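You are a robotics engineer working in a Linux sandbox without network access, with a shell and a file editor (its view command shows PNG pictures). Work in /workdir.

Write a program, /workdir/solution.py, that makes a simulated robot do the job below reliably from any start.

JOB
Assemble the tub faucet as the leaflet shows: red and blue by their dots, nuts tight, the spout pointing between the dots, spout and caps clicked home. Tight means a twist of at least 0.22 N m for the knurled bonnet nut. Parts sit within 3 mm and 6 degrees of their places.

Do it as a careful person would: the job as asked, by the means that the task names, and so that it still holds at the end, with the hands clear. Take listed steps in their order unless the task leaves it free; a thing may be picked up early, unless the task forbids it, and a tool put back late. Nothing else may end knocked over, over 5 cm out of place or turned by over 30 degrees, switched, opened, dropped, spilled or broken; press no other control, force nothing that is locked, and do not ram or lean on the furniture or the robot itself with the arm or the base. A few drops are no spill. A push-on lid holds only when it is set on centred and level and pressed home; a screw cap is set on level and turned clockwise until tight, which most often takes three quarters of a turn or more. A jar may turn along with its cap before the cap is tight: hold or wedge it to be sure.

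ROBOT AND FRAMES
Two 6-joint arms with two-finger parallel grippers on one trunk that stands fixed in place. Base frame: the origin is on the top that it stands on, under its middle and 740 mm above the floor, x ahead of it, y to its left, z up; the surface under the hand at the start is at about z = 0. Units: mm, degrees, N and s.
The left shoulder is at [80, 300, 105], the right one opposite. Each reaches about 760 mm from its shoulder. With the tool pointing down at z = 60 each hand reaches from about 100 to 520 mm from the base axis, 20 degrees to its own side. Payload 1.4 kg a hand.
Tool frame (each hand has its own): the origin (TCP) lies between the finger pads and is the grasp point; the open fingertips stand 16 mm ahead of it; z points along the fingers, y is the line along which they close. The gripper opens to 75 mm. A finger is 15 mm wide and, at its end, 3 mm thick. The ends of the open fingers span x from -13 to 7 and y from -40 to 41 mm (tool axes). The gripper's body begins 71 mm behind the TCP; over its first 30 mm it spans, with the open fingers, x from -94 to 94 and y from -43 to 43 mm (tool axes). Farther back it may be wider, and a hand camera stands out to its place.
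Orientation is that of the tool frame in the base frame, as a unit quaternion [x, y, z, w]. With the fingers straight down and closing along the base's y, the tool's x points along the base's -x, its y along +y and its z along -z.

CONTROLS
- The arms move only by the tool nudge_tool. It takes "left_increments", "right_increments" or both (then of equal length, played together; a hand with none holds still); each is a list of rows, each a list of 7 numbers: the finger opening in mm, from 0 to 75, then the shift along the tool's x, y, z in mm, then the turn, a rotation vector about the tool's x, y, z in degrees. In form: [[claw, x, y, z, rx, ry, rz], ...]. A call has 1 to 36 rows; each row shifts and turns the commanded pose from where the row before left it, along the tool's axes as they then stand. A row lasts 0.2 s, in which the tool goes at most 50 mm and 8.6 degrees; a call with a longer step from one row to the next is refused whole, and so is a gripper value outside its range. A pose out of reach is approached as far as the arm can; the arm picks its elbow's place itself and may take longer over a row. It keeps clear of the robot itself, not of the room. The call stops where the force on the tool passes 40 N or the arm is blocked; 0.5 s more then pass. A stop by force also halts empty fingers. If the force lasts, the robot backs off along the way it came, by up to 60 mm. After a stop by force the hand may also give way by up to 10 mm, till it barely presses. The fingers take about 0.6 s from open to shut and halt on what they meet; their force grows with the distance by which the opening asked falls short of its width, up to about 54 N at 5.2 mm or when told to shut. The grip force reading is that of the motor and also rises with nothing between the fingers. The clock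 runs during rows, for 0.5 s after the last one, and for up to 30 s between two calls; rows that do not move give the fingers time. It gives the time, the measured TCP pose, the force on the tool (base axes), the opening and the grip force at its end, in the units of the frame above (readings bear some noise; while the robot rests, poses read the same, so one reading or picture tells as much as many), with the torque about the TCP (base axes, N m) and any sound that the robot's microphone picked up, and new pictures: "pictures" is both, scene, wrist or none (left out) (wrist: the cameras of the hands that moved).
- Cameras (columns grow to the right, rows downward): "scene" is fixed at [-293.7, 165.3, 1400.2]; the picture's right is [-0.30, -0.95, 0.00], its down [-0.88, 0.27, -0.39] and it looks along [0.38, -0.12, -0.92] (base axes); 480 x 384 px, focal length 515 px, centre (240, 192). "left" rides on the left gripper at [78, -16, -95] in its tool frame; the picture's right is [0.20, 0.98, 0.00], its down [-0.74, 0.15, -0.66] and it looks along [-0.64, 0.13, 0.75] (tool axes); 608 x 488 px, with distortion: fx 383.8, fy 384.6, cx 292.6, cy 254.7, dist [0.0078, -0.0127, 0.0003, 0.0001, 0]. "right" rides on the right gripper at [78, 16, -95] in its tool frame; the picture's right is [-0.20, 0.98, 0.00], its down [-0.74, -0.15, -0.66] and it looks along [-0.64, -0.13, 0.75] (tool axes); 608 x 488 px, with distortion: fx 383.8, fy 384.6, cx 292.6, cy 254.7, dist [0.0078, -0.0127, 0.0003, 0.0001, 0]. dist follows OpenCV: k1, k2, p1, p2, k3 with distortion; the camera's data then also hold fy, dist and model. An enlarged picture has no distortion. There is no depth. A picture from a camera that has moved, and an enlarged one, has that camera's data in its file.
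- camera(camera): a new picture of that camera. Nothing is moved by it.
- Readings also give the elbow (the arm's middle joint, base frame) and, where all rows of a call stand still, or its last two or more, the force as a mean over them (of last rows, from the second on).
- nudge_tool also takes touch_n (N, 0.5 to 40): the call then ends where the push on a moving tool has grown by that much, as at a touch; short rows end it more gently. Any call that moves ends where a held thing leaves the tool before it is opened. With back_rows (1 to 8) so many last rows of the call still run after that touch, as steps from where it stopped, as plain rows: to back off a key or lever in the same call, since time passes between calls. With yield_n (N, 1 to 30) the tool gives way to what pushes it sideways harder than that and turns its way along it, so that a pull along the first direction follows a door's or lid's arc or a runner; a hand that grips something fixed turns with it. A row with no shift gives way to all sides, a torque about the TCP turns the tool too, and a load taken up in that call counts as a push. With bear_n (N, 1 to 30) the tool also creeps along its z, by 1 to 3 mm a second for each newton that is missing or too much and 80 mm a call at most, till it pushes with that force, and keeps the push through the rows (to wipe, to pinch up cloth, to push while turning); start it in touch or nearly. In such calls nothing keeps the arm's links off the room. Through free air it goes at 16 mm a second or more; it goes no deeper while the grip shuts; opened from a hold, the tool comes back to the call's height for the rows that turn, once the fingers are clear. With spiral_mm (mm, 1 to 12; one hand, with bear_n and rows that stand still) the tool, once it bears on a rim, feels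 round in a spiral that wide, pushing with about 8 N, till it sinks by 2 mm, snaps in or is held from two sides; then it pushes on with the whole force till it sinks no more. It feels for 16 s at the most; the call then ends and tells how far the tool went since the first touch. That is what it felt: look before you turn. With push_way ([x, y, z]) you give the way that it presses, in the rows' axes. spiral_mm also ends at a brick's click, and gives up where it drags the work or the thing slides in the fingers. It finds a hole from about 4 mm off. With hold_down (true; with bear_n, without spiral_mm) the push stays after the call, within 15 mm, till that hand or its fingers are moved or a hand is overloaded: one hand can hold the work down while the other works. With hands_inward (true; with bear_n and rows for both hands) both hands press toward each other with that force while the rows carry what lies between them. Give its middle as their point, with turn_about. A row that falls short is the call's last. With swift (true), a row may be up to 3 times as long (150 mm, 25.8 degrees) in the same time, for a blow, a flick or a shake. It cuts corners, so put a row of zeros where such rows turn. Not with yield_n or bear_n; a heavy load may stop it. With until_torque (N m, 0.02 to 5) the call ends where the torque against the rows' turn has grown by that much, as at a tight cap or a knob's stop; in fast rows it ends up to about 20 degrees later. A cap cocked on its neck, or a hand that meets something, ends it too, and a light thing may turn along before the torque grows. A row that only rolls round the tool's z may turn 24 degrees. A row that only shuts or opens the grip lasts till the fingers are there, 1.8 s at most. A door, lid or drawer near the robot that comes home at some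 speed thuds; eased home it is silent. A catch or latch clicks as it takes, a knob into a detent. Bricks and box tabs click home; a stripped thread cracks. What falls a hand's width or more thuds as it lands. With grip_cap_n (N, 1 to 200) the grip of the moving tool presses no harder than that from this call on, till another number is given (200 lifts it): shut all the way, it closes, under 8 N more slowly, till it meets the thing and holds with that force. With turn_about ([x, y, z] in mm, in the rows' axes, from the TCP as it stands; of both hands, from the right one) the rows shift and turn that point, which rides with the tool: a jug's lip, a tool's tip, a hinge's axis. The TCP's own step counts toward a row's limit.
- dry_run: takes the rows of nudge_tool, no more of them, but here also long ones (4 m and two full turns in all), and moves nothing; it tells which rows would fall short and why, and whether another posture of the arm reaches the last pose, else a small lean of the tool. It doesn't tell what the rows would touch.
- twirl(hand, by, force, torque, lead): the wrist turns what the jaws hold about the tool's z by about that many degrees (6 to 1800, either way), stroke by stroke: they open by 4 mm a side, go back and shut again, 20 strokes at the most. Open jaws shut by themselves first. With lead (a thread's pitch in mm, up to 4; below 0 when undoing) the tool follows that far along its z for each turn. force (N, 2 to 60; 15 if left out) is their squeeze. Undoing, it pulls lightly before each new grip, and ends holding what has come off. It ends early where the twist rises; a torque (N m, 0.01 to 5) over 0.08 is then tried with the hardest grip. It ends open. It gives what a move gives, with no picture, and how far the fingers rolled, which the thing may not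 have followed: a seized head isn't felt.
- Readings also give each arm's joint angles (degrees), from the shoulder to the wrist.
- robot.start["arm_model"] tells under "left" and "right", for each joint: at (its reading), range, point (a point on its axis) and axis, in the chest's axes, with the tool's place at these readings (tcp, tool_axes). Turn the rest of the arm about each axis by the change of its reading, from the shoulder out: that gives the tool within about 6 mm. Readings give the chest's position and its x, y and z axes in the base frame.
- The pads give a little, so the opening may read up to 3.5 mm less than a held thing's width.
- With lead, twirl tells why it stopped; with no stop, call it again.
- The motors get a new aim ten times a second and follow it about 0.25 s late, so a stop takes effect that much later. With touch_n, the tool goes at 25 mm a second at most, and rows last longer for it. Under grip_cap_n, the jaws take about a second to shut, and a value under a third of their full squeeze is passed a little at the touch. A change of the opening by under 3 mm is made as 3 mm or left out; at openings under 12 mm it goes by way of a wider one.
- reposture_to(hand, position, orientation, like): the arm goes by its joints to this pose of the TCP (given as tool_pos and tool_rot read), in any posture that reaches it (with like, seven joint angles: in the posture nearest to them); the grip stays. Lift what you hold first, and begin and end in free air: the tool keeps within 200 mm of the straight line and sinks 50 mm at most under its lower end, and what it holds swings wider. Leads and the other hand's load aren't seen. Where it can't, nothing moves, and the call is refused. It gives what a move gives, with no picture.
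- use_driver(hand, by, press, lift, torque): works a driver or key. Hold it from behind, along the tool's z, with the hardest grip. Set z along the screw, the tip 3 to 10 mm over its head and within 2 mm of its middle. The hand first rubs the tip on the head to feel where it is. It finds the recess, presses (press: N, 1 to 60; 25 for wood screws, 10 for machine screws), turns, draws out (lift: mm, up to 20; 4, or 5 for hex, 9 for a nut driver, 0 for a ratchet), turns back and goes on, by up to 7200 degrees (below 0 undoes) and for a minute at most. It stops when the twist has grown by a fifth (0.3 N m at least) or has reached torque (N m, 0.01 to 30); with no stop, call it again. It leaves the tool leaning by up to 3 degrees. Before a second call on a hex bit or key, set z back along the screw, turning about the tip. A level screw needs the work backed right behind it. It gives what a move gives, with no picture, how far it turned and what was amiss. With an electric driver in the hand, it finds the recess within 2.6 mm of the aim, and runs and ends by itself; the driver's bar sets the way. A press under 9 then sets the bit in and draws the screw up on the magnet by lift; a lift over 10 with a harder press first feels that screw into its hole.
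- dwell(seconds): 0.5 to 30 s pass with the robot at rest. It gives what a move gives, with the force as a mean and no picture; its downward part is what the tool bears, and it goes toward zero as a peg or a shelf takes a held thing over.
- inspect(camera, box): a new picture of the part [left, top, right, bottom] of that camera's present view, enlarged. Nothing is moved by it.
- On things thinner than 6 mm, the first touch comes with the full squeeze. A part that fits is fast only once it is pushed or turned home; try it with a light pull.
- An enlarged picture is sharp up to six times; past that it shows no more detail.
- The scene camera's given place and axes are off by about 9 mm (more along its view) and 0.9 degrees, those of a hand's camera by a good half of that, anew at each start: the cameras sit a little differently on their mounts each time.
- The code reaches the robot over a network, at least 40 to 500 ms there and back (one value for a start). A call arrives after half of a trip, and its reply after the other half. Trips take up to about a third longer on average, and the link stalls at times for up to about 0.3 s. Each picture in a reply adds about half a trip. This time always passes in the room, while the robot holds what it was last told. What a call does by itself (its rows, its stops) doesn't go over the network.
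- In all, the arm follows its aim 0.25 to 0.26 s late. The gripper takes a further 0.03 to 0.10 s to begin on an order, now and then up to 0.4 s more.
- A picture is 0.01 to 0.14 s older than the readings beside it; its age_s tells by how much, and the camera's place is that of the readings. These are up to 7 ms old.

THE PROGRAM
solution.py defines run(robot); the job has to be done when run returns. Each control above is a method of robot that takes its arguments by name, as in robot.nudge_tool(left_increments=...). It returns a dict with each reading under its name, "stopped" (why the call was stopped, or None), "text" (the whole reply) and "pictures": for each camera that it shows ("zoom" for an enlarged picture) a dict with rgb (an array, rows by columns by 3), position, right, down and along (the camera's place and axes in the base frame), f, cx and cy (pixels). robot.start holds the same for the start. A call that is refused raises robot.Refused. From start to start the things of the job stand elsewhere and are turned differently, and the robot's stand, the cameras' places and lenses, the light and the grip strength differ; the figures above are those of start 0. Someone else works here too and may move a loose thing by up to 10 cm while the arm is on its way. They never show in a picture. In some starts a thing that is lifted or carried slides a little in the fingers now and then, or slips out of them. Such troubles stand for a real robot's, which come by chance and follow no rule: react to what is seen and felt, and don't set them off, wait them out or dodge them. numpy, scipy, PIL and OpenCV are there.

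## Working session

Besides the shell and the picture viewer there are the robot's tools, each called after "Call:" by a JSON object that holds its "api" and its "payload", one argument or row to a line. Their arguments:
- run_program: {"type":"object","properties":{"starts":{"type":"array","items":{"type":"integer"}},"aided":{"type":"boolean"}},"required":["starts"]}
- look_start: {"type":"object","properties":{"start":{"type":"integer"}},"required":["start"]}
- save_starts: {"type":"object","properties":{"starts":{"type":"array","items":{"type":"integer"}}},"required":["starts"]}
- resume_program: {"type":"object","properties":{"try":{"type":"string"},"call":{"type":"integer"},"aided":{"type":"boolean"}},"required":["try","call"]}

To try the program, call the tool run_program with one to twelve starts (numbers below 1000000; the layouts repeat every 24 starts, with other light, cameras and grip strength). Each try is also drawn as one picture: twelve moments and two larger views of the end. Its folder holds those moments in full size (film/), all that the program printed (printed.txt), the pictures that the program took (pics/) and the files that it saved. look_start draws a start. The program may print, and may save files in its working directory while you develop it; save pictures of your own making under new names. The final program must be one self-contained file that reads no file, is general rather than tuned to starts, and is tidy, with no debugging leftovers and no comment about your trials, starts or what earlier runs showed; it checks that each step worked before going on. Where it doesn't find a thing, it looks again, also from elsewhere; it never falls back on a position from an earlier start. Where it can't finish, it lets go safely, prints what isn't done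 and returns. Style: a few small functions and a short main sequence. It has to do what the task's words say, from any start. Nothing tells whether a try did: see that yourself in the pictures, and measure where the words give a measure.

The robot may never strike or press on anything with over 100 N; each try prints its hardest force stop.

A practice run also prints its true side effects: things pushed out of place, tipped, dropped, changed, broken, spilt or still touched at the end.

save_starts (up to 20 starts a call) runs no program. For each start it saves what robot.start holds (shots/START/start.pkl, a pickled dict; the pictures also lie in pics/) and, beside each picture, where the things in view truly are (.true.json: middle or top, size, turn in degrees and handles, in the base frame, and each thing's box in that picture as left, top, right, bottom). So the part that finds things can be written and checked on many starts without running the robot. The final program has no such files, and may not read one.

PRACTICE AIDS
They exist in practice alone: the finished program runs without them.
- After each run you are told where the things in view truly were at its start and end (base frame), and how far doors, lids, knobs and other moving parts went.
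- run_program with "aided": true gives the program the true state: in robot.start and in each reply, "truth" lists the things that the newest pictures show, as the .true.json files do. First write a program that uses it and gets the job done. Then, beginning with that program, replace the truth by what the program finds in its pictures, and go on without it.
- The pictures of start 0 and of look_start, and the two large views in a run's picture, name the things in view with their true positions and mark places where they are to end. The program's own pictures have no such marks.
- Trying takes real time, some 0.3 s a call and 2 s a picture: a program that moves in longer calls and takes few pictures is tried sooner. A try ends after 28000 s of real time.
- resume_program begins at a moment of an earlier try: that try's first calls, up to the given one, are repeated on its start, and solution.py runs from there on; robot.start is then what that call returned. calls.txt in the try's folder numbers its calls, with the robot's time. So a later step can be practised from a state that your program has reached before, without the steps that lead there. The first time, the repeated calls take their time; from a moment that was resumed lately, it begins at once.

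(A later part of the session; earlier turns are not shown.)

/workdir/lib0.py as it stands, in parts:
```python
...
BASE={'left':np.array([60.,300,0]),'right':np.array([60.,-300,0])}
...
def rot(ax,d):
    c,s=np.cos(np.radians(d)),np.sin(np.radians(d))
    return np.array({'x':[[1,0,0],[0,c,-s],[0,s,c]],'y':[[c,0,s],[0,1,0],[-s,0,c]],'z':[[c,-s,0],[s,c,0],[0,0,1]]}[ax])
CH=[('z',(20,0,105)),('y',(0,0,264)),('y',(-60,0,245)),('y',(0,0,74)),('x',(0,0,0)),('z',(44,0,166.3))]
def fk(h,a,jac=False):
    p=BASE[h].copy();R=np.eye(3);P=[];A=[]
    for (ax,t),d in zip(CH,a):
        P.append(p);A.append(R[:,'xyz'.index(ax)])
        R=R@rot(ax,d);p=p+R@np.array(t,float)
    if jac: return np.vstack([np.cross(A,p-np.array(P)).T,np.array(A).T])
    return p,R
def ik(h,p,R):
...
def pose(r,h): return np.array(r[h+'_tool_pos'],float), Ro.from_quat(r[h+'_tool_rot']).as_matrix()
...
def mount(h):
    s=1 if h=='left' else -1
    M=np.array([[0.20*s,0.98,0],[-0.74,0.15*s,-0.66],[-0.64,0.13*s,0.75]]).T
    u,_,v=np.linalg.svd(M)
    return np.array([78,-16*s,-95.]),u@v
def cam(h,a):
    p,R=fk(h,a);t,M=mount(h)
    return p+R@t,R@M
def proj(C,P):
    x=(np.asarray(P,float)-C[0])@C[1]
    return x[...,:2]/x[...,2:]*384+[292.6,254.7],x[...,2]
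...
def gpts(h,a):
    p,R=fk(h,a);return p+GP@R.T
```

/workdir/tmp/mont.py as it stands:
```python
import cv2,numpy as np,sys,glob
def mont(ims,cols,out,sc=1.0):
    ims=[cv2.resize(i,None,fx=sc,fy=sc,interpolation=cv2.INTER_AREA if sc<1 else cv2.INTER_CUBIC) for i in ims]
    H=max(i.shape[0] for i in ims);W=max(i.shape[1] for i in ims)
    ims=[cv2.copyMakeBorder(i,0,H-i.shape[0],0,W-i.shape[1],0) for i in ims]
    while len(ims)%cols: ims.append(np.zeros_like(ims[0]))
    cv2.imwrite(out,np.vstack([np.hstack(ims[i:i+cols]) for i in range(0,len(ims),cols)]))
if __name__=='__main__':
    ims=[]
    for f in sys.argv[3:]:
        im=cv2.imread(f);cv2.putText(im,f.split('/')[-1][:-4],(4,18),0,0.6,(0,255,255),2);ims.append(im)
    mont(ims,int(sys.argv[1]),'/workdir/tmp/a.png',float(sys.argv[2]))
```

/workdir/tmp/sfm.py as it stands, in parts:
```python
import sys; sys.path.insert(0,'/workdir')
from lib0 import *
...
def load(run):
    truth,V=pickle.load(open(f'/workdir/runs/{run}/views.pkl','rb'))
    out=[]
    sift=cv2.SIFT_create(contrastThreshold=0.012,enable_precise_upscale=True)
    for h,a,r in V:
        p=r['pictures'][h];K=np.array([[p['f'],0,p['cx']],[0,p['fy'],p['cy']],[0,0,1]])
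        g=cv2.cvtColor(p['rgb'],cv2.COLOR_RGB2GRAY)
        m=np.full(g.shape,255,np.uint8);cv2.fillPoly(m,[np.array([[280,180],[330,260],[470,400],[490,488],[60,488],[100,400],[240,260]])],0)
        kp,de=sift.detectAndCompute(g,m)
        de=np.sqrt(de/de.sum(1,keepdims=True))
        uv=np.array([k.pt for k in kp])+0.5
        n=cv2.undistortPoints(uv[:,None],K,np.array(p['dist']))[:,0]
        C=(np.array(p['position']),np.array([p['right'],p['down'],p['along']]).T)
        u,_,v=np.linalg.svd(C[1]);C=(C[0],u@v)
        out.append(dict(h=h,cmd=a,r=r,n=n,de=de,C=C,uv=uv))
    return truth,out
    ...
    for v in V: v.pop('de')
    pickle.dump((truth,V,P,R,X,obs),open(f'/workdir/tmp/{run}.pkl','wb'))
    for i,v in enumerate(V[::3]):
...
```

```bash
cd /workdir; cat > tmp/fit.py <<'E'
import sys; sys.path.insert(0,'/workdir')
from lib0 import *
from scipy.optimize import least_squares
MASS=[0,1.47,0.98,0.47,0.40,0.9];COM=[(0,0,60),(0,0,132),(-50,0,120),(0,0,55),(0,0,20),(5,0,90)]
def grav(h,a):
    p=BASE[h].copy();R=np.eye(3);P=[];A=[];C=[]
    for (ax,t),d,c in zip(CH,a,COM):
        P.append(p);A.append(R[:,'xyz'.index(ax)]);R=R@rot(ax,d);C.append(p+R@np.array(c,float));p=p+R@np.array(t,float)
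    return np.array([sum(A[i]@np.cross(C[j]-P[i],[0,0,-9.81e-3*MASS[j]]) for j in range(i,6)) for i in range(6)])
def qread(v):
    h=v['h'];t,M=mount(h)
    return ik(h,*pose(v['r'],h))
def fk2(h,a,L):
    p=BASE[h].copy();R=np.eye(3)
    for (ax,t),d,l in zip(CH,a,L):
        p=p+R@l[:3];R=R@Ro.from_rotvec(l[3:],degrees=True).as_matrix()@rot(ax,d);p=p+R@np.array(t,float)
    return p,R
for run in sys.argv[1:]:
  truth,V,P,R,X,obs=pickle.load(open(f'/workdir/tmp/{run}.pkl','rb'))
  for v in V:
    v['q']=qread(v);v['g']=grav(v['h'],v['q']);v['s']=np.clip((v['cmd']-v['q'])/0.3,-1,1)
    p,Rt=pose(v['r'],v['h']);v['mt']=(Rt.T@(v['C'][0]-p),Rt.T@v['C'][1])
  for h in('right','left'):
    I=[i for i,v in enumerate(V) if v['h']==h]
    mt=np.mean([V[i]['mt'][0] for i in I],0);mR=Ro.from_matrix([V[i]['mt'][1] for i in I]).mean().as_matrix()
    print(run,h,'mount',mt,np.std([V[i]['mt'][0] for i in I],0))
    for terms in(['off'],['off','sag'],['off','back'],['off','sag','back'],['off','sag','back','scale'],['off','sag','back','link']):
        sig=dict(sim=[30,30,30,3,3,3,5],mount=[10,10,10,1,1,1],off=[3]*6,sag=[1]*6,back=[1]*6,scale=[2]*6,link=[2,2,2,.5,.5,.5]*6)
        names=['sim','mount']+terms;S=np.concatenate([sig[n] for n in names]);cut=np.cumsum([len(sig[n]) for n in names])[:-1]
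        def res(x):
            d=dict(zip(names,np.split(x,cut)));o=[]
            Rs=Ro.from_rotvec(d['sim'][3:6],degrees=True).as_matrix();c=np.array([300,0,0])
            for i in I:
                v=V[i];a=v['q']+d['off']+d.get('sag',0)*v['g']+d.get('back',0)*v['s']+d.get('scale',0)*np.radians(v['q']-[0,0,90,60,0,0])
                p,Rt=fk2(h,a,d.get('link',np.zeros(36)).reshape(6,6))
                p=p+Rt@(mt+d['mount'][:3]);Rt=Rt@Ro.from_rotvec(d['mount'][3:],degrees=True).as_matrix()@mR
                o.append(np.r_[p-(Rs@(P[i]-c)*(1+d['sim'][6]/100)+c+d['sim'][:3]),Ro.from_matrix(Rt@(Rs@R[i]).T).as_rotvec(degrees=True)*4])
            return np.r_[np.ravel(o)/0.5,x/S]
        f=least_squares(res,np.zeros(len(S)),method='lm');r=f.fun[:6*len(I)].reshape(-1,6)*0.5
        print('  ',terms,'rms mm',np.sqrt((r[:,:3]**2).mean(0)),'deg',np.sqrt((r[:,3:]**2).mean(0))/4)
        if terms==['off','sag','back']:
            for n,x in zip(names,np.split(f.x,cut)): print('        ',n,x)
E
time python3 tmp/fit.py 007_start0 007_start3 007_start22
```

```text
007_start0 right mount [ 78.38  15.54 -94.82] [0.19 0.19 0.18]
   ['off'] rms mm [0.6  0.48 0.26] deg [0.1  0.13 0.19]
   ['off', 'sag'] rms mm [0.57 0.48 0.25] deg [0.08 0.09 0.18]
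   ['off', 'back'] rms mm [0.39 0.35 0.24] deg [0.08 0.07 0.12]
   ['off', 'sag', 'back'] rms mm [0.39 0.35 0.24] deg [0.07 0.06 0.12]
         sim [ 1.9   4.81 -5.03  0.3   0.65 -0.11 -2.66]
         mount [-10.45  -0.87  12.28  -0.51  -0.09  -0.16]
         off [ 0.01 -0.26  0.5  -2.21 -1.58 -1.36]
         sag [ 0.    0.03  0.04  0.16  0.17 -0.29]
         back [-0.14 -0.02 -0.03 -0.06 -0.07 -0.1 ]
   ['off', 'sag', 'back', 'scale'] rms mm [0.38 0.32 0.23] deg [0.07 0.06 0.1 ]
   ['off', 'sag', 'back', 'link'] rms mm [0.34 0.33 0.2 ] deg [0.06 0.05 0.1 ]
007_start0 left mount [ 78.78 -16.29 -94.56] [0.14 0.17 0.13]
   ['off'] rms mm [0.49 0.66 0.25] deg [0.14 0.12 0.15]
   ['off', 'sag'] rms mm [0.47 0.65 0.24] deg [0.13 0.11 0.16]
   ['off', 'back'] rms mm [0.33 0.33 0.27] deg [0.09 0.1  0.09]
   ['off', 'sag', 'back'] rms mm [0.29 0.34 0.23] deg [0.07 0.09 0.09]
         sim [-10.34   3.8   -3.62  -0.17   1.17  -0.27  -2.56]
         mount [-12.44  -3.89   7.33  -0.07   0.37   0.08]
         off [ 0.65  0.48  0.23  1.76  0.8  -0.37]
         sag [0.   0.03 0.02 0.15 0.28 0.09]
         back [-0.17 -0.03 -0.   -0.08 -0.08 -0.11]
   ['off', 'sag', 'back', 'scale'] rms mm [0.26 0.35 0.19] deg [0.07 0.08 0.09]
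   ['off', 'sag', 'back', 'link'] rms mm [0.21 0.3  0.22] deg [0.07 0.08 0.09]
007_start3 right mount [ 78.34  15.63 -94.81] [0.2  0.14 0.17]
   ['off'] rms mm [0.49 0.58 0.36] deg [0.13 0.19 0.19]
   ['off', 'sag'] rms mm [0.38 0.55 0.36] deg [0.1  0.13 0.19]
   ['off', 'back'] rms mm [0.4  0.49 0.32] deg [0.11 0.17 0.13]
   ['off', 'sag', 'back'] rms mm [0.36 0.41 0.28] deg [0.06 0.11 0.11]
         sim [ 7.02  8.26  2.79  0.51 -0.4  -0.25 -0.48]
         mount [-7.59 -1.66 -0.52  0.28 -0.1  -0.38]
         off [ 0.27 -0.08 -0.5  -2.12 -0.96 -3.59]
         sag [0.   0.1  0.09 0.12 0.43 0.33]
         back [-0.15 -0.09 -0.06 -0.07 -0.11 -0.11]
   ['off', 'sag', 'back', 'scale'] rms mm [0.37 0.41 0.27] deg [0.06 0.11 0.11]
   ['off', 'sag', 'back', 'link'] rms mm [0.36 0.34 0.16] deg [0.06 0.08 0.09]
007_start3 left mount [ 78.73 -16.17 -94.5 ] [0.11 0.15 0.15]
   ['off'] rms mm [0.58 0.54 0.29] deg [0.14 0.1  0.17]
   ['off', 'sag'] rms mm [0.49 0.52 0.24] deg [0.11 0.08 0.18]
   ['off', 'back'] rms mm [0.34 0.25 0.26] deg [0.08 0.07 0.08]
   ['off', 'sag', 'back'] rms mm [0.27 0.21 0.21] deg [0.05 0.06 0.06]
         sim [-7.76  9.2   2.85  0.2  -0.18 -0.57 -0.33]
         mount [10.35  2.25 -6.31 -0.22 -0.04  0.2 ]
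         off [ 0.59 -0.02  0.26  1.8   1.27  2.46]
         sag [0.   0.05 0.1  0.1  0.44 0.04]
         back [-0.17 -0.07 -0.04 -0.06 -0.1  -0.1 ]
   ['off', 'sag', 'back', 'scale'] rms mm [0.26 0.21 0.21] deg [0.05 0.06 0.06]
   ['off', 'sag', 'back', 'link'] rms mm [0.25 0.2  0.2 ] deg [0.05 0.05 0.06]
007_start22 right mount [ 78.37  15.61 -94.79] [0.22 0.13 0.15]
   ['off'] rms mm [0.58 0.54 0.33] deg [0.14 0.14 0.15]
   ['off', 'sag'] rms mm [0.54 0.51 0.33] deg [0.09 0.11 0.15]
   ['off', 'back'] rms mm [0.39 0.32 0.27] deg [0.1  0.09 0.1 ]
   ['off', 'sag', 'back'] rms mm [0.36 0.26 0.22] deg [0.07 0.08 0.09]
         sim [-25.37  -4.4  -17.48  -0.22   3.8   -1.23   1.39]
         mount [ 3.22  6.8   2.26 -0.04 -0.43  0.11]
         off [ 0.09 -0.04  0.55  3.46  0.8   2.18]
         sag [ 0.    0.04  0.03  0.21  0.5  -0.09]
         back [-0.17 -0.05 -0.03 -0.05 -0.06 -0.12]
   ['off', 'sag', 'back', 'scale'] rms mm [0.27 0.27 0.2 ] deg [0.07 0.08 0.08]
   ['off', 'sag', 'back', 'link'] rms mm [0.3  0.28 0.22] deg [0.05 0.07 0.07]
007_start22 left mount [ 78.74 -16.29 -94.54] [0.13 0.14 0.19]
   ['off'] rms mm [0.36 0.61 0.36] deg [0.12 0.09 0.16]
   ['off', 'sag'] rms mm [0.36 0.59 0.32] deg [0.13 0.1  0.15]
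   ['off', 'back'] rms mm [0.27 0.32 0.23] deg [0.1  0.08 0.07]
   ['off', 'sag', 'back'] rms mm [0.26 0.34 0.22] deg [0.1  0.05 0.07]
         sim [-20.84   1.6  -10.67  -0.35   3.38   0.16   1.11]
         mount [ 0.35 -1.79  2.56  0.03 -0.37  0.22]
         off [ 0.87 -0.45  0.94  3.61 -1.08  1.61]
         sag [ 0.    0.02 -0.08  0.2   0.3  -0.06]
         back [-0.17 -0.03 -0.03 -0.07 -0.03 -0.07]
   ['off', 'sag', 'back', 'scale'] rms mm [0.25 0.31 0.2 ] deg [0.1  0.06 0.06]
   ['off', 'sag', 'back', 'link'] rms mm [0.26 0.28 0.2 ] deg [0.09 0.05 0.05]
real	0m35.434s
user	0m35.242s
sys	0m0.184s
```

```bash
cd /workdir
cat > tmp/design.py <<'E'
import sys; sys.path.insert(0,'/workdir')
from lib0 import *
import cv2
h='right';rng=np.random.default_rng(0)
G=np.array([[x,y,10.] for x in range(30,721,30) for y in range(-720,61,30)])
r=np.hypot(G[:,0]-60,G[:,1]+300);k=(r>110)&(r<680);G=G[k];r=r[k]
wt=np.where(r<540,1,0.25)*np.where(G[:,1]<-620,0.5,1)
mask=np.ones((488,608),np.uint8);cv2.fillPoly(mask,[np.array([[283,170],[330,250],[470,400],[490,488],[90,488],[110,400],[240,250]])],0);mask[440:]=0
def vis(C,P):
    uv,z=proj(C,P);u=uv.astype(int);k=(z>50)&(u[:,0]>15)&(u[:,0]<593)&(u[:,1]>15)&(u[:,1]<473)
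    k[k]=mask[u[k,1],u[k,0]]>0;return k,z
Cand=[]
while len(Cand)<2500:
    a=rng.uniform([-75,-40,25,-10,-70,-112],[60,35,120,83,70,112]).round()
    g=gpts(h,a)
    if g[:,2].min()<200 or (g[g[:,0]>430,2]<290).any() or g[:,0].max()>520 or g[:,1].max()>-90 or g[:,0].min()<40: continue
    C=cam(h,a);k,z=vis(C,G);d=C[0]-G;cs=d[:,2]/np.linalg.norm(d,axis=1)
    s=k*np.clip((cs-0.5)/0.3,0,1)*np.clip((700-z)/250,0,1)
    if s@wt>50: Cand.append((a,s))
# landmarks: plate-like and leaflet-like and sparse table things
LM=np.r_[np.c_[rng.uniform(230,400,25),rng.uniform(-20,330,25),np.full(25,42)],[[530+z*.45,y,z] for y,z in zip(rng.uniform(-100,330,40),rng.uniform(10,240,40))],G[rng.choice(len(G),20)]]
t,M=mount(h)
def camx(a,x):
    p,R=fk(h,a+x[:6]);return p+R@(t+x[6:9]),R@Ro.from_rotvec(x[9:],degrees=True).as_matrix()@M
def info(a):
    C=cam(h,a);k,z=vis(C,LM);k&=z<750;J=np.zeros((len(LM),2,18+3*len(LM)));u0=proj(C,LM)[0]
    for j in range(12):
        e=np.zeros(12);e[j]=.01;J[:,:,j]=(proj(camx(a,e),LM)[0]-u0)/.01
    J[:,:,12:18]=J[:,:,:6]
    for j in range(3):
        d=(proj(C,LM+np.eye(3)[j]*.01)[0]-u0)/.01
        for i in range(len(LM)): J[i,:,18+3*i+j]=d[i]
    J=J[k].reshape(-1,J.shape[2]);H=J.T@J/0.3**2
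    n=np.r_[12:18];o=np.r_[0:12,18:H.shape[0]]
    return H[np.ix_(o,o)]-H[np.ix_(o,n)]@np.linalg.solve(H[np.ix_(n,n)]+np.eye(6)/0.06**2,H[np.ix_(n,o)])
H0=np.diag(np.r_[1/np.array([.05,.6,.6,3,2,3,10,10,10,.5,.5,.5])**2,[1e-6]*(3*len(LM))])
W=[ik(h,np.array([60+r*np.cos(b),-300+r*np.sin(b),80]),rot('z',np.degrees(b)+y)@rot('y',165)) for r in(200,400) for b in(0,1) for y in(-50,0,50)]
Jw=np.array([[np.r_[(fk(h,a+e[:6])[0]-fk(h,a)[0]),camx(a,e)[0]-cam(h,a)[0]]/.01 for e in np.eye(12)*.01] for a in W])
Q=np.einsum('wik,wjk->ij',Jw,Jw)/len(W)/2
def err(H):
    S=np.linalg.inv(H)[:12,:12];return np.sqrt((S*Q).sum())
def cov(s): return (np.minimum(s,1)*2+np.minimum(s,2))@wt/wt.sum()/4
S=np.array([c[1] for c in Cand]);N=9;sel=list(rng.choice(len(Cand),N));I={}
def inf(i):
    if i not in I: I[i]=info(Cand[i][0]).astype(np.float32)
    return I[i]
for rnd in range(3):
  for j in range(N):
    o=sel[:j]+sel[j+1:];s0=S[o].sum(0);H=H0+sum(inf(i).astype(float) for i in o)
    c=cov(s0+S);top=list(np.argsort(-c)[:25])+list(rng.choice(np.argsort(-c)[:1200],35))+[sel[j]]
    sc=[c[i]-0.06*err(H+inf(i)) for i in top];sel[j]=top[int(np.argmax(sc))]
    for i in list(I):
        if i not in sel: del I[i]
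  print(cov(S[sel].sum(0)),err(H0+sum(inf(i).astype(float) for i in sel)))
import itertools
A=np.array([Cand[i][0] for i in sel]);home=np.array([0,0,60,75,0,0])
from itertools import permutations
D=np.array([[max(abs(a-b).max(),np.degrees(np.linalg.norm(Ro.from_matrix(fk(h,a)[1].T@fk(h,b)[1]).as_rotvec()))) for a in list(A)+[home]] for b in list(A)+[home]])
best=min(permutations(range(N)),key=lambda p:D[N,p[0]]+sum(D[p[i],p[i+1]] for i in range(N-1))+D[p[-1],N])
for i in best: print(A[i].astype(int).tolist(),cam(h,A[i])[0],cam(h,A[i])[1][:,2],fk(h,A[i])[0])
s=S[sel].sum(0)
for x in range(720,0,-60): print(x,' '.join(f'{s[(G[:,0]==x)&(G[:,1]==y)][0]:3.1f}' if ((G[:,0]==x)&(G[:,1]==y)).any() else '   ' for y in range(60,-721,-60)))
E
time OMP_NUM_THREADS=1 python3 tmp/design.py
```

```text
0.9735034131332732 1.418025458574362
0.9783514328477914 1.3585262287061994
0.978664490820788 1.350259422200399
[48, -38, 102, 81, 7, 84] [  73.15 -115.93  345.31] [ 0.77 -0.25 -0.58] [ 168.43 -144.95  271.53]
[14, -39, 113, 77, -38, 89] [ 134.34 -136.93  394.07] [ 0.38  0.05 -0.93] [ 180.57 -128.69  279.35]
[-4, -6, 97, 83, -47, 96] [ 339.26 -185.45  391.34] [-0.09  0.13 -0.99] [ 329.17 -166.98  269.19]
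[0, 7, 70, 82, -37, 90] [ 372.95 -159.66  432.64] [ 0.23 -0.06 -0.97] [ 402.02 -164.78  312.25]
[-64, -37, 106, 81, -47, 103] [ 232.23 -354.82  447.99] [ 0.23 -0.15 -0.96] [ 263.52 -373.13  329.45]
[46, -5, 105, 73, 67, -89] [ 300.81 -213.57  392.42] [ 0.49 -0.13 -0.86] [ 363.04 -231.3   286.7 ]
[17, -25, 96, 81, 43, -106] [ 250.3  -385.73  451.22] [ 0.41  0.09 -0.91] [ 302.6  -376.77  339.2 ]
[11, -20, 118, 80, 51, -103] [ 275.07 -393.16  355.13] [ 0.05 -0.17 -0.98] [ 281.85 -416.02  233.49]
[-22, -14, 95, 81, 44, -112] [ 223.75 -511.99  427.82] [ 0.16 -0.13 -0.98] [ 242.61 -530.02  306.64]
720                 1.4 1.4 1.3 1.1 1.0                    
660     1.6 1.8 1.9 2.0 2.0 1.9 2.1 1.3 1.7 1.6 0.9        
600 1.3 2.9 3.1 3.2 2.6 3.3 3.2 2.0 1.8 2.4 2.2 2.5 1.0    
540 1.5 2.6 3.3 3.4 3.5 2.4 2.6 2.5 3.3 4.1 3.7 3.3 1.5 1.0
480 2.9 3.0 3.0 3.0 3.0 2.0 3.9 3.9 2.8 3.5 4.3 4.0 2.6 1.3
420 2.7 3.4 3.5 4.6 2.0 2.0 3.0 2.9 3.8 3.8 4.6 4.4 3.0 1.5
360 3.0 3.8 3.8 4.9 2.8 1.8 2.6 3.5 3.3 4.1 3.7 4.5 2.7 1.6
300 3.0 3.0 4.0 2.0 3.0 3.0 2.8 2.7 2.5 1.4 2.2 2.9 2.8 1.7
240 3.0 3.0 3.0 3.0 3.0 3.0 5.0 1.8 1.7 2.5 2.0 3.0 2.9 1.8
180 2.0 2.0 2.0 3.0 3.0 3.0 3.0 1.0 2.0 3.0 2.0 2.0 1.9 2.5
120 1.9 2.0 2.0 2.0 2.0             2.0 2.0 2.0 2.0 1.8 1.6
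60 1.7 1.8 1.9 2.0 2.0             2.0 2.0 2.0 1.9 1.7 1.5
real	0m37.874s
user	0m37.242s
sys	0m0.444s
```

```bash
cd /workdir; cat > tmp/t.py <<'E'
import sys; sys.path.insert(0,'/workdir')
from lib0 import *
exec(open('tmp/fit.py').read().split('def qread')[0])
for run in('007_start0','007_start3','007_start22'):
  truth,V=pickle.load(open(f'runs/{run}/views.pkl','rb'))
  for h in('right','left'):
    D=[];T=[];G=[];M=[];prev=None;QJ=[]
    for hh,a,r in V:
        if hh!=h: continue
        q=ik(h,*pose(r,h));J=fk(h,q,True)
        F=np.r_[np.array(r[h+'_mean force'])/1000,r[h+'_wrist_torque']]
        j=np.array(r[h+'_joint angles'])[[0,1,3,4,5,6]]-[0,0,0,0,90,0];j*=([-1,1,1,1,-1,-1] if h=='left' else 1)
        QJ.append(j-q)
        if prev is not None: D.append(q-a);T.append(J.T@F);G.append(grav(h,q));M.append(a-prev)
        prev=a
    D,T,G,M=map(np.array,(D,T,G,M))
    print(run,h,'K Nm/rad',(D*T).sum(0)/(D*D).sum(0)*57.3,'joint-vs-ik',np.mean(QJ,0),np.std(QJ,0))
    for j in range(6):
        k=abs(M[:,j])>3;A=np.c_[-np.sign(M[k,j]),np.ones(k.sum())];x=np.linalg.lstsq(A,D[k,j],rcond=None)[0]
        print('    j',j+1,'fric,bias',x,'res',round(np.std(A@x-D[k,j]),2),end=';')
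    print()
E
python3 tmp/t.py
```

```text
007_start0 right K Nm/rad [ 6.65 -4.31 25.84 -5.77 -1.64  0.77] joint-vs-ik [ 0.01 -0.   -0.    0.02 -0.   -0.02] [0.04 0.06 0.07 0.06 0.06 0.07]
    j 1 fric,bias [0.29 0.24] res 0.38;    j 2 fric,bias [ 0.68 -0.14] res 0.38;    j 3 fric,bias [1.11 0.14] res 0.35;    j 4 fric,bias [1.09 0.03] res 0.46;    j 5 fric,bias [0.95 0.11] res 0.2;    j 6 fric,bias [0.88 0.21] res 0.46;
007_start0 left K Nm/rad [-5.64 -2.99 23.79  0.31  0.13  2.88] joint-vs-ik [0.01 0.02 0.   0.01 0.02 0.06] [0.04 0.06 0.07 0.08 0.04 0.07]
    j 1 fric,bias [0.51 0.06] res 0.39;    j 2 fric,bias [ 0.53 -0.05] res 0.31;    j 3 fric,bias [ 0.82 -0.1 ] res 0.62;    j 4 fric,bias [1.18 0.25] res 0.36;    j 5 fric,bias [ 1.1  -0.08] res 0.23;    j 6 fric,bias [1.04 0.13] res 0.53;
007_start3 right K Nm/rad [ 4.51 -3.46 29.18 -6.1  -0.11 -0.5 ] joint-vs-ik [-0.01 -0.   -0.   -0.02 -0.01  0.03] [0.05 0.04 0.05 0.05 0.07 0.07]
    j 1 fric,bias [ 0.39 -0.01] res 0.26;    j 2 fric,bias [0.61 0.05] res 0.22;    j 3 fric,bias [ 1.03 -0.03] res 0.17;    j 4 fric,bias [1.51 0.12] res 0.19;    j 5 fric,bias [1.39 0.03] res 0.16;    j 6 fric,bias [ 1.08 -0.1 ] res 0.23;
007_start3 left K Nm/rad [15.08 -4.87 30.43 -6.38 -1.66  0.02] joint-vs-ik [ 0.01 -0.02  0.04 -0.03  0.02  0.01] [0.05 0.07 0.06 0.09 0.07 0.1 ]
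    j 1 fric,bias [0.42 0.03] res 0.22;    j 2 fric,bias [ 0.62 -0.09] res 0.24;    j 3 fric,bias [0.97 0.08] res 0.23;    j 4 fric,bias [1.12 0.21] res 0.41;    j 5 fric,bias [ 1.09 -0.01] res 0.1;    j 6 fric,bias [1.28 0.11] res 0.33;
007_start22 right K Nm/rad [ 9.56 -6.3  26.57 -6.25 -1.99  5.19] joint-vs-ik [ 0.01  0.01  0.01 -0.   -0.01 -0.01] [0.05 0.04 0.08 0.07 0.08 0.05]
    j 1 fric,bias [0.41 0.03] res 0.23;    j 2 fric,bias [ 0.83 -0.08] res 0.4;    j 3 fric,bias [0.83 0.33] res 0.49;    j 4 fric,bias [ 0.87 -0.16] res 0.31;    j 5 fric,bias [ 1.21 -0.02] res 0.13;    j 6 fric,bias [0.67 0.06] res 0.22;
007_start22 left K Nm/rad [ 5.26  2.18 25.11 -5.09 -0.86  1.58] joint-vs-ik [-0.01 -0.    0.01 -0.02 -0.01 -0.01] [0.04 0.06 0.07 0.06 0.07 0.07]
    j 1 fric,bias [ 0.49 -0.02] res 0.21;    j 2 fric,bias [0.57 0.01] res 0.29;    j 3 fric,bias [1.1  0.07] res 0.23;    j 4 fric,bias [0.99 0.  ] res 0.24;    j 5 fric,bias [ 0.91 -0.03] res 0.14;    j 6 fric,bias [ 1.04 -0.02] res 0.19;
```

```bash
mkdir -p /workdir/src; cd /workdir; cat > src/10_kin.py <<'E'
# ---------------------------------------------------------------- kinematics
# Joint angles are in degrees and count the same way on both arms. A pose is a 4 x 4 matrix.

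UP = np.array([0.0, 0.0, 1.0])
BASE = {"left": np.array([60.0, 300.0, 0.0]), "right": np.array([60.0, -300.0, 0.0])}
MIRROR = {"left": np.array([-1, 1, 1, 1, -1, -1]), "right": np.ones(6)}
LINKS = ((2, (20, 0, 105)), (1, (0, 0, 264)), (1, (-60, 0, 245)), (1, (0, 0, 74)), (0, (0, 0, 0)), (2, (44, 0, 166.3)))
LOWEST = np.array([-148.0, -88, 2, -88, -88, -118])
HIGHEST = np.array([148.0, 118, 175, 88, 88, 118])


def unit(v):
    return v / np.linalg.norm(v, axis=-1, keepdims=True)


def shift(v):
    v = np.asarray(v, float)
    pose = np.tile(np.eye(4), v.shape[:-1] + (1, 1))
    pose[..., :3, 3] = v
    return pose


def spin(axis, degrees):
    angle = np.radians(degrees)
    pose = np.tile(np.eye(4), np.shape(angle) + (1, 1))
    i, j = (axis + 1) % 3, (axis + 2) % 3
    pose[..., i, i] = pose[..., j, j] = np.cos(angle)
    pose[..., j, i] = np.sin(angle)
    pose[..., i, j] = -np.sin(angle)
    return pose


def twist(step):
    """The pose of a shift (mm) and a rotation vector (degrees)."""
    pose = shift(step[:3])
    pose[:3, :3] = Rotation.from_rotvec(step[3:], degrees=True).as_matrix()
    return pose


def step_between(a, b):
    step = inv(a) @ b
    return np.concatenate([step[..., :3, 3], Rotation.from_matrix(step[..., :3, :3]).as_rotvec(degrees=True)], -1)


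def apply(pose, points):
    return np.asarray(points, float) @ np.swapaxes(pose[..., :3, :3], -1, -2) + (
        pose[:3, 3] if pose.ndim == 2 else pose[..., None, :3, 3])


def chain(hand, q):
    """The frames at the six joints and at the TCP."""
    frames = [shift(BASE[hand]) + np.zeros(np.shape(q)[:-1] + (4, 4))]
    for k, (axis, link) in enumerate(LINKS):
        frames.append(frames[-1] @ spin(axis, q[..., k]) @ shift(link))
    return frames


def forward(hand, q):
    return chain(hand, q)[-1]


def jacobian(hand, q, point):
    """How a point on the hand shifts (mm) and the hand turns (radians) for each radian of each joint."""
    frames = chain(hand, q)
    axes = np.array([frame[:3, axis] for frame, (axis, _) in zip(frames, LINKS)])
    return np.vstack([np.cross(axes, point - np.array(frames)[:6, :3, 3]).T, axes.T])


def backward(hand, pose):
    """The joint angles that give a TCP pose; NaN beyond the arm's length."""
    wrist = (pose @ shift(-np.array(LINKS[5][1])))[..., :3, 3] - BASE[hand]
    swing = np.degrees(np.arctan2(wrist[..., 1], wrist[..., 0]))
    turned = spin(2, -swing) @ pose
    slope = np.arctan2(turned[..., 0, 2], turned[..., 2, 2]) % (2 * np.pi)
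    out = np.hypot(wrist[..., 0], wrist[..., 1]) - 20 - 74 * np.sin(slope)
    high = wrist[..., 2] - 105 - 74 * np.cos(slope)
    upper, fore = 264.0, np.hypot(60, 245)
    cosine = (out ** 2 + high ** 2 - upper ** 2 - fore ** 2) / (2 * upper * fore)
    bend = np.arccos(np.where(abs(cosine) <= 1, cosine, np.nan))
    shoulder = np.arctan2(out, high) - np.arctan2(fore * np.sin(bend), upper + fore * np.cos(bend))
    elbow = bend + np.arctan2(60, 245)
    rest = [shoulder, elbow, slope - shoulder - elbow, -np.arcsin(np.clip(turned[..., 1, 2], -1, 1)),
            np.arctan2(turned[..., 1, 0], turned[..., 1, 1])]
    return np.stack([swing] + [np.degrees(a) for a in rest], -1)


def slack(q):
    """Degrees left to the nearest joint limit; the elbow keeps further off its stretched posture."""
    room = np.minimum(q - LOWEST - [0, 0, 20, 0, 0, 0], HIGHEST - q).min(-1)
    return np.nan_to_num(room, nan=-99.0)


def picture_pose(picture):
    pose = shift(picture["position"])
    pose[:3, :3] = Rotation.from_matrix(np.array([picture[k] for k in ("right", "down", "along")]).T).as_matrix()
    return pose
E
cat > src/00_head.py <<'E'
"""Assembles the tub faucet in the leaflet's order."""
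import itertools

import cv2
import numpy as np
from numpy.linalg import inv, norm
from scipy import ndimage
from scipy.optimize import least_squares
from scipy.spatial.transform import Rotation

cv2.setNumThreads(1)
E
cat > tmp/base_dev.py <<'E'
import os
os.environ['OMP_NUM_THREADS']='1';os.environ['OPENBLAS_NUM_THREADS']='1'
import pickle,time
exec(open('/workdir/src/00_head.py').read());exec(open('/workdir/src/10_kin.py').read())
np.set_printoptions(precision=2,suppress=True,linewidth=170)
SURVEY=np.array([[20,-5,80,83,0,30],[48,-38,102,81,7,84],[14,-39,113,77,-38,89],[-4,-6,97,83,-47,96],[0,7,70,82,-37,90],[-64,-37,106,81,-47,103],
 [25,-30,120,60,10,-20],[46,-5,105,73,67,-89],[17,-25,96,81,43,-106],[11,-20,118,80,51,-103],[-22,-14,95,81,44,-112]],float)
def rpose(r,h):
    T=shift(r[h+'_tool_pos']);T[:3,:3]=Rotation.from_quat(r[h+'_tool_rot']).as_matrix();return T
E
cat > tmp/t.py <<'E'
exec(open('/workdir/tmp/base_dev.py').read())
GP=np.array([[0,40,16],[0,-40,16],[94,0,-95],[-94,43,-71],[-94,-43,-71],[0,43,-71],[0,-43,-71]],float)
for a,b in zip(SURVEY,SURVEY[1:]):
    g=apply(forward('right',np.linspace(a,b,20)),GP).reshape(-1,3)
    print(a,g.min(0),g.max(0),forward('right',a)[:3,3])
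for s in (0,3,17,18,20,23):
    d=pickle.load(open(f'/workdir/shots/{s}/start.pkl','rb'))
    for h in BASE:
        q=backward(h,rpose(d,h));q1=q+[0,-14,-3,-4,0,0]
        print(s,h,forward(h,q)[:3,3],forward(h,(q+q1)/2)[:3,3],forward(h,q1)[:3,3],forward(h,(q1+SURVEY[0]*MIRROR[h])/2)[:3,3])
E
python3 tmp/t.py
```

```text
[20. -5. 80. 83.  0. 30.] [  53.67 -259.41  229.96] [ 376.83 -109.29  375.96] [ 308.82 -186.02  252.28]
[ 48. -38. 102.  81.   7.  84.] [  53.67 -259.41  229.6 ] [ 247.48 -105.85  394.64] [ 168.43 -144.95  271.53]
[ 14. -39. 113.  77. -38.  89.] [ 112.98 -287.9   247.12] [ 370.71 -108.71  410.73] [ 180.57 -128.69  279.35]
[ -4.  -6.  97.  83. -47.  96.] [ 270.87 -287.99  247.12] [ 443.95 -146.88  435.9 ] [ 329.17 -166.98  269.19]
[  0.   7.  70.  82. -37.  90.] [ 145.22 -456.42  285.99] [ 443.95 -146.88  464.88] [ 402.02 -164.78  312.25]
[-64. -37. 106.  81. -47. 103.] [ 132.28 -453.85  143.16] [ 321.61 -158.07  454.14] [ 263.52 -373.13  329.45]
[ 25. -30. 120.  60.  10. -20.] [ 165.27 -339.98  142.94] [ 401.88 -123.64  409.21] [ 273.12 -248.84  169.3 ]
[ 46.  -5. 105.  73.  67. -89.] [ 215.6  -404.27  222.64] [ 401.9  -123.64  467.12] [ 363.04 -231.3   286.7 ]
[  17.  -25.   96.   81.   43. -106.] [ 200.29 -441.2   200.22] [ 344.95 -252.56  467.12] [ 302.6  -376.77  339.2 ]
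[  11.  -20.  118.   80.   51. -103.] [ 200.29 -546.09  200.22] [ 321.96 -295.12  440.1 ] [ 281.85 -416.02  233.49]
0 left [400.5 291.2 118.9] [410.05 291.08 164.02] [412.9  291.04 212.42] [364.81 230.42 234.76]
0 right [ 398.9 -292.7  125.4] [ 407.51 -292.6   170.14] [ 409.49 -292.58  218.04] [ 363.07 -231.47  237.47]
3 left [388.7 219.2 120.6] [397.83 217.3  165.34] [400.46 216.75 213.35] [355.1  198.11 235.37]
3 right [ 400.3 -292.1  122.4] [ 409.31 -292.01  167.29] [ 411.69 -291.99  215.39] [ 364.19 -230.95  236.37]
17 left [300.1 242.2 123.3] [310.13 240.24 156.99] [314.93 239.31 194.21] [313.97 212.25 223.92]
17 right [ 400.  -291.1  117.2] [ 409.81 -290.97  162.25] [ 412.93 -290.94  210.62] [ 364.88 -230.35  233.88]
18 left [401.5 292.  135.6] [408.61 291.91 181.03] [408.93 291.91 229.4 ] [362.48 231.26 242.75]
18 right [ 399.7 -292.5  121.5] [ 408.85 -292.4   166.27] [ 411.39 -292.37  214.27] [ 364.1  -231.18  235.81]
20 left [399.  292.3 116.1] [408.98 292.2  160.98] [412.3  292.17 209.21] [364.72 230.94 233.17]
20 right [ 188.4 -630.6  116.3] [ 192.91 -639.24  164.15] [ 194.05 -641.44  215.26] [ 342.54 -422.72  231.46]
23 left [187.4 525.3 114.6] [194.28 534.27 150.18] [197.7  538.74 189.4 ] [312.05 382.91 218.11]
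23 right [ 400.2 -293.5  121.7] [ 409.31 -293.42  166.52] [ 411.8  -293.39  214.57] [ 364.38 -231.61  235.99]
```

```bash
cd /workdir; cat > src/20_arm.py <<'E'
# ---------------------------------------------------------------- the arms

FRICTION = np.array([0.45, 0.65, 1.0, 1.15, 1.1, 1.0])  # degrees by which a moving joint trails its aim
PLAY = np.array([0.165, 0.04, 0.03, 0.065, 0.07, 0.1])  # degrees by which a link trails its motor
FLEX = np.array([0.0, 0.05, 0.05, 0.2, 0.35, 0.1])  # degrees that a link gives for each N m
WEIGHTS = ((2, 14.4, (0, 0, -132)), (3, 9.6, (10, 0, -125)), (4, 8.5, (0, 0, -5)), (6, 8.8, (-39, 0, -76)))
PER_CALL = 36


class Trouble(Exception):
    """A step did not work out."""


def gravity_torque(hand, q):
    frames = chain(hand, q)
    return sum(-weight / 1000 * jacobian(hand, q, apply(frames[link], place))[2] * (np.arange(6) < link)
               for link, weight, place in WEIGHTS)


class Arm:
    """One arm: its readings, its last aim, and how its hand and camera truly lie."""

    def __init__(self, robot, hand):
        self.robot, self.hand = robot, hand
        self.offsets, self.flex = np.zeros(6), FLEX
        self.opening, self.held, self.other = 75.0, None, None
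        self.note(robot.start)
        self.aim = self.q
        self.given_mount = self.mount = inv(forward(hand, self.q)) @ picture_pose(robot.start["pictures"][hand])

    def note(self, reply):
        self.reply = reply
        place = np.array(reply[self.hand + "_tool_pos"], float)
        pose = shift(place)
        pose[:3, :3] = Rotation.from_quat(reply[self.hand + "_tool_rot"]).as_matrix()
        q = (np.delete(reply[self.hand + "_joint angles"], 2) - [0, 0, 0, 0, 90, 0]) * MIRROR[self.hand]
        now = forward(self.hand, q)
        miss = np.r_[place - now[:3, 3], Rotation.from_matrix(pose[:3, :3] @ now[:3, :3].T).as_rotvec()]
        trust = np.array([15.0, 15, 15, 1300, 1300, 1300])
        slopes = np.radians(jacobian(self.hand, q, place)) * trust[:, None]
        self.q = q + np.linalg.solve(slopes.T @ slopes + 30 ** 2 * np.eye(6), slopes.T @ (miss * trust))
        self.width = reply[self.hand + "_width"]

    def lag(self):
        return np.clip((self.aim - self.q) / 0.3, -1, 1)

    def true_joints(self, q, lag):
        return q + self.offsets + self.flex * gravity_torque(self.hand, q) - PLAY * lag

    def tcp(self):
        return forward(self.hand, self.true_joints(self.q, self.lag()))

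    def joints_for(self, pose):
        """The readings at which the TCP truly has this pose (or these poses)."""
        q = backward(self.hand, pose) - self.offsets
        return q - self.flex * gravity_torque(self.hand, q) if q.ndim == 1 else q

    def rows(self, path):
        poses = forward(self.hand, np.array([self.aim] + list(path)))
        return [[float(self.opening)] + step.tolist() for step in step_between(poses[:-1], poses[1:])]

    def count(self, start, end, speed=1.0):
        """How many rows the way between two postures takes."""
        poses = forward(self.hand, np.linspace(start, end, 9))
        steps = step_between(poses[:-1], poses[1:])
        longest = max(norm(steps[:, :3], axis=1).max() / 48, norm(steps[:, 3:], axis=1).max() / 8.3)
        return max(1, int(np.ceil(8 * longest / speed)))

    def through(self, postures, speed=1.0):
        path, start = [], self.aim
        for end in postures:
            path += list(np.linspace(start, end, self.count(start, end, speed) + 1)[1:])
            start = end
        return path

    def resync(self, q=None):
        """Gives the arm an absolute aim, so that later rows start from a known one."""
        q = self.q if q is None else q
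        pose = forward(self.hand, q)
        self.note(self.robot.reposture_to(hand=self.hand, position=pose[:3, 3].tolist(),
                                          orientation=Rotation.from_matrix(pose[:3, :3]).as_quat().tolist()))
        self.aim = q

    def view(self, picture):
        """A picture of this hand's camera, with the place where the camera truly was."""
        q = backward(self.hand, picture_pose(picture) @ inv(self.given_mount))
        view = View(picture, self, q, self.lag())
        view.place()
        return view


def play(paths, **options):
    """Plays equally long joint paths of one or both arms; returns the last reply."""
    length = len(next(iter(paths.values())))
    for first in range(0, length, PER_CALL):
        parts = {arm: path[first:first + PER_CALL] for arm, path in paths.items()}
        rows = {arm.hand + "_increments": arm.rows(part) for arm, part in parts.items()}
        reply = next(iter(paths)).robot.nudge_tool(**rows, **(options if first + PER_CALL >= length else {}))
        for arm, part in parts.items():
            arm.aim = part[-1]
            arm.note(reply)
        if reply["stopped"]:
            raise Trouble("a move was stopped: " + str(reply["stopped"]))
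    return reply


class View:
    """A picture without distortion, and its camera."""

    def __init__(self, picture, arm, q, lag):
        self.arm, self.q, self.lag = arm, q, lag
        self.lens = np.array([[picture["f"], 0, picture["cx"] - 0.5],
                              [0, picture.get("fy", picture["f"]), picture["cy"] - 0.5], [0, 0, 1]])
        self.rgb = np.ascontiguousarray(picture["rgb"], np.uint8)
        if "dist" in picture:
            self.rgb = cv2.undistort(self.rgb, self.lens, np.array(picture["dist"], float))
        self.width = arm.width

    def place(self):
        self.tcp = forward(self.arm.hand, self.arm.true_joints(self.q, self.lag))
        self.pose = self.tcp @ self.arm.mount
        self.eye = self.pose[:3, 3]

    def project(self, points):
        seen = (np.asarray(points, float) - self.eye) @ self.pose[:3, :3] @ self.lens.T
        return seen[..., :2] / np.maximum(seen[..., 2:], 1.0)

    def rays(self, pixels):
        return unit(np.insert(np.asarray(pixels, float), 2, 1.0, -1) @ inv(self.lens).T @ self.pose[:3, :3].T)

    def on_level(self, pixels, z):
        rays = self.rays(pixels)
        return self.eye + rays * (z - self.eye[2]) / np.minimum(rays[..., 2:], -1e-3)
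E
cat > build.py <<'E'
import sys,glob
# usage: build.py [extra files appended] ; dev header unless --final
final='--final' in sys.argv
files=sorted(glob.glob('/workdir/src/*.py'))+[a for a in sys.argv[1:] if not a.startswith('--')]
txt='\n\n'.join(open(f).read().rstrip('\n')+'\n' for f in files)
open('/workdir/solution.py','w').write(txt)
compile(txt,'solution.py','exec');print(len(txt.splitlines()),'lines')
E
cat > tmp/base_dev.py <<'E'
import os,glob,sys
os.environ['OMP_NUM_THREADS']='1';os.environ['OPENBLAS_NUM_THREADS']='1'
import pickle,time,json
for _f in sorted(glob.glob('/workdir/src/*.py')): exec(compile(open(_f).read(),_f,'exec'))
np.set_printoptions(precision=2,suppress=True,linewidth=170)
sys.path.insert(0,'/workdir/tmp')
from mont import mont
class Fake:
    def __init__(s,start): s.start=start
E
cat > exp_survey.py <<'E'
import pickle
SURVEY=np.array([[20,-5,80,83,0,30],[48,-38,102,81,7,84],[14,-39,113,77,-38,89],[-4,-6,97,83,-47,96],[0,7,70,82,-37,90],[-64,-37,106,81,-47,103],
 [25,-30,105,70,10,-20],[46,-5,105,73,67,-89],[17,-25,96,81,43,-106],[11,-20,118,80,51,-103],[-22,-14,95,81,44,-112]],float)
def run(robot):
    arms=[Arm(robot,h) for h in BASE]
    def both(goals,**k):
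        n=max(a.count(a.aim,g) for a,g in zip(arms,goals))
        return play({a:list(np.linspace(a.aim,g,n+1)[1:])+[g]*2 for a,g in zip(arms,goals)},**k)
    both([a.q+[0,-15,0,-4,0,0] for a in arms])
    for a in arms: a.resync(a.aim); a.opening=0
    out=[]
    for q in SURVEY:
        r=both([q*MIRROR[a.hand] for a in arms],pictures='wrist')
        out.append(({a.hand:a.aim for a in arms},r))
    pickle.dump((robot.start,out),open('survey.pkl','wb'))
E
python3 build.py exp_survey.py; df -h /workdir | tail -1
```

```text
261 lines
/dev/vda        252G  1.7G   80G   3% /
```

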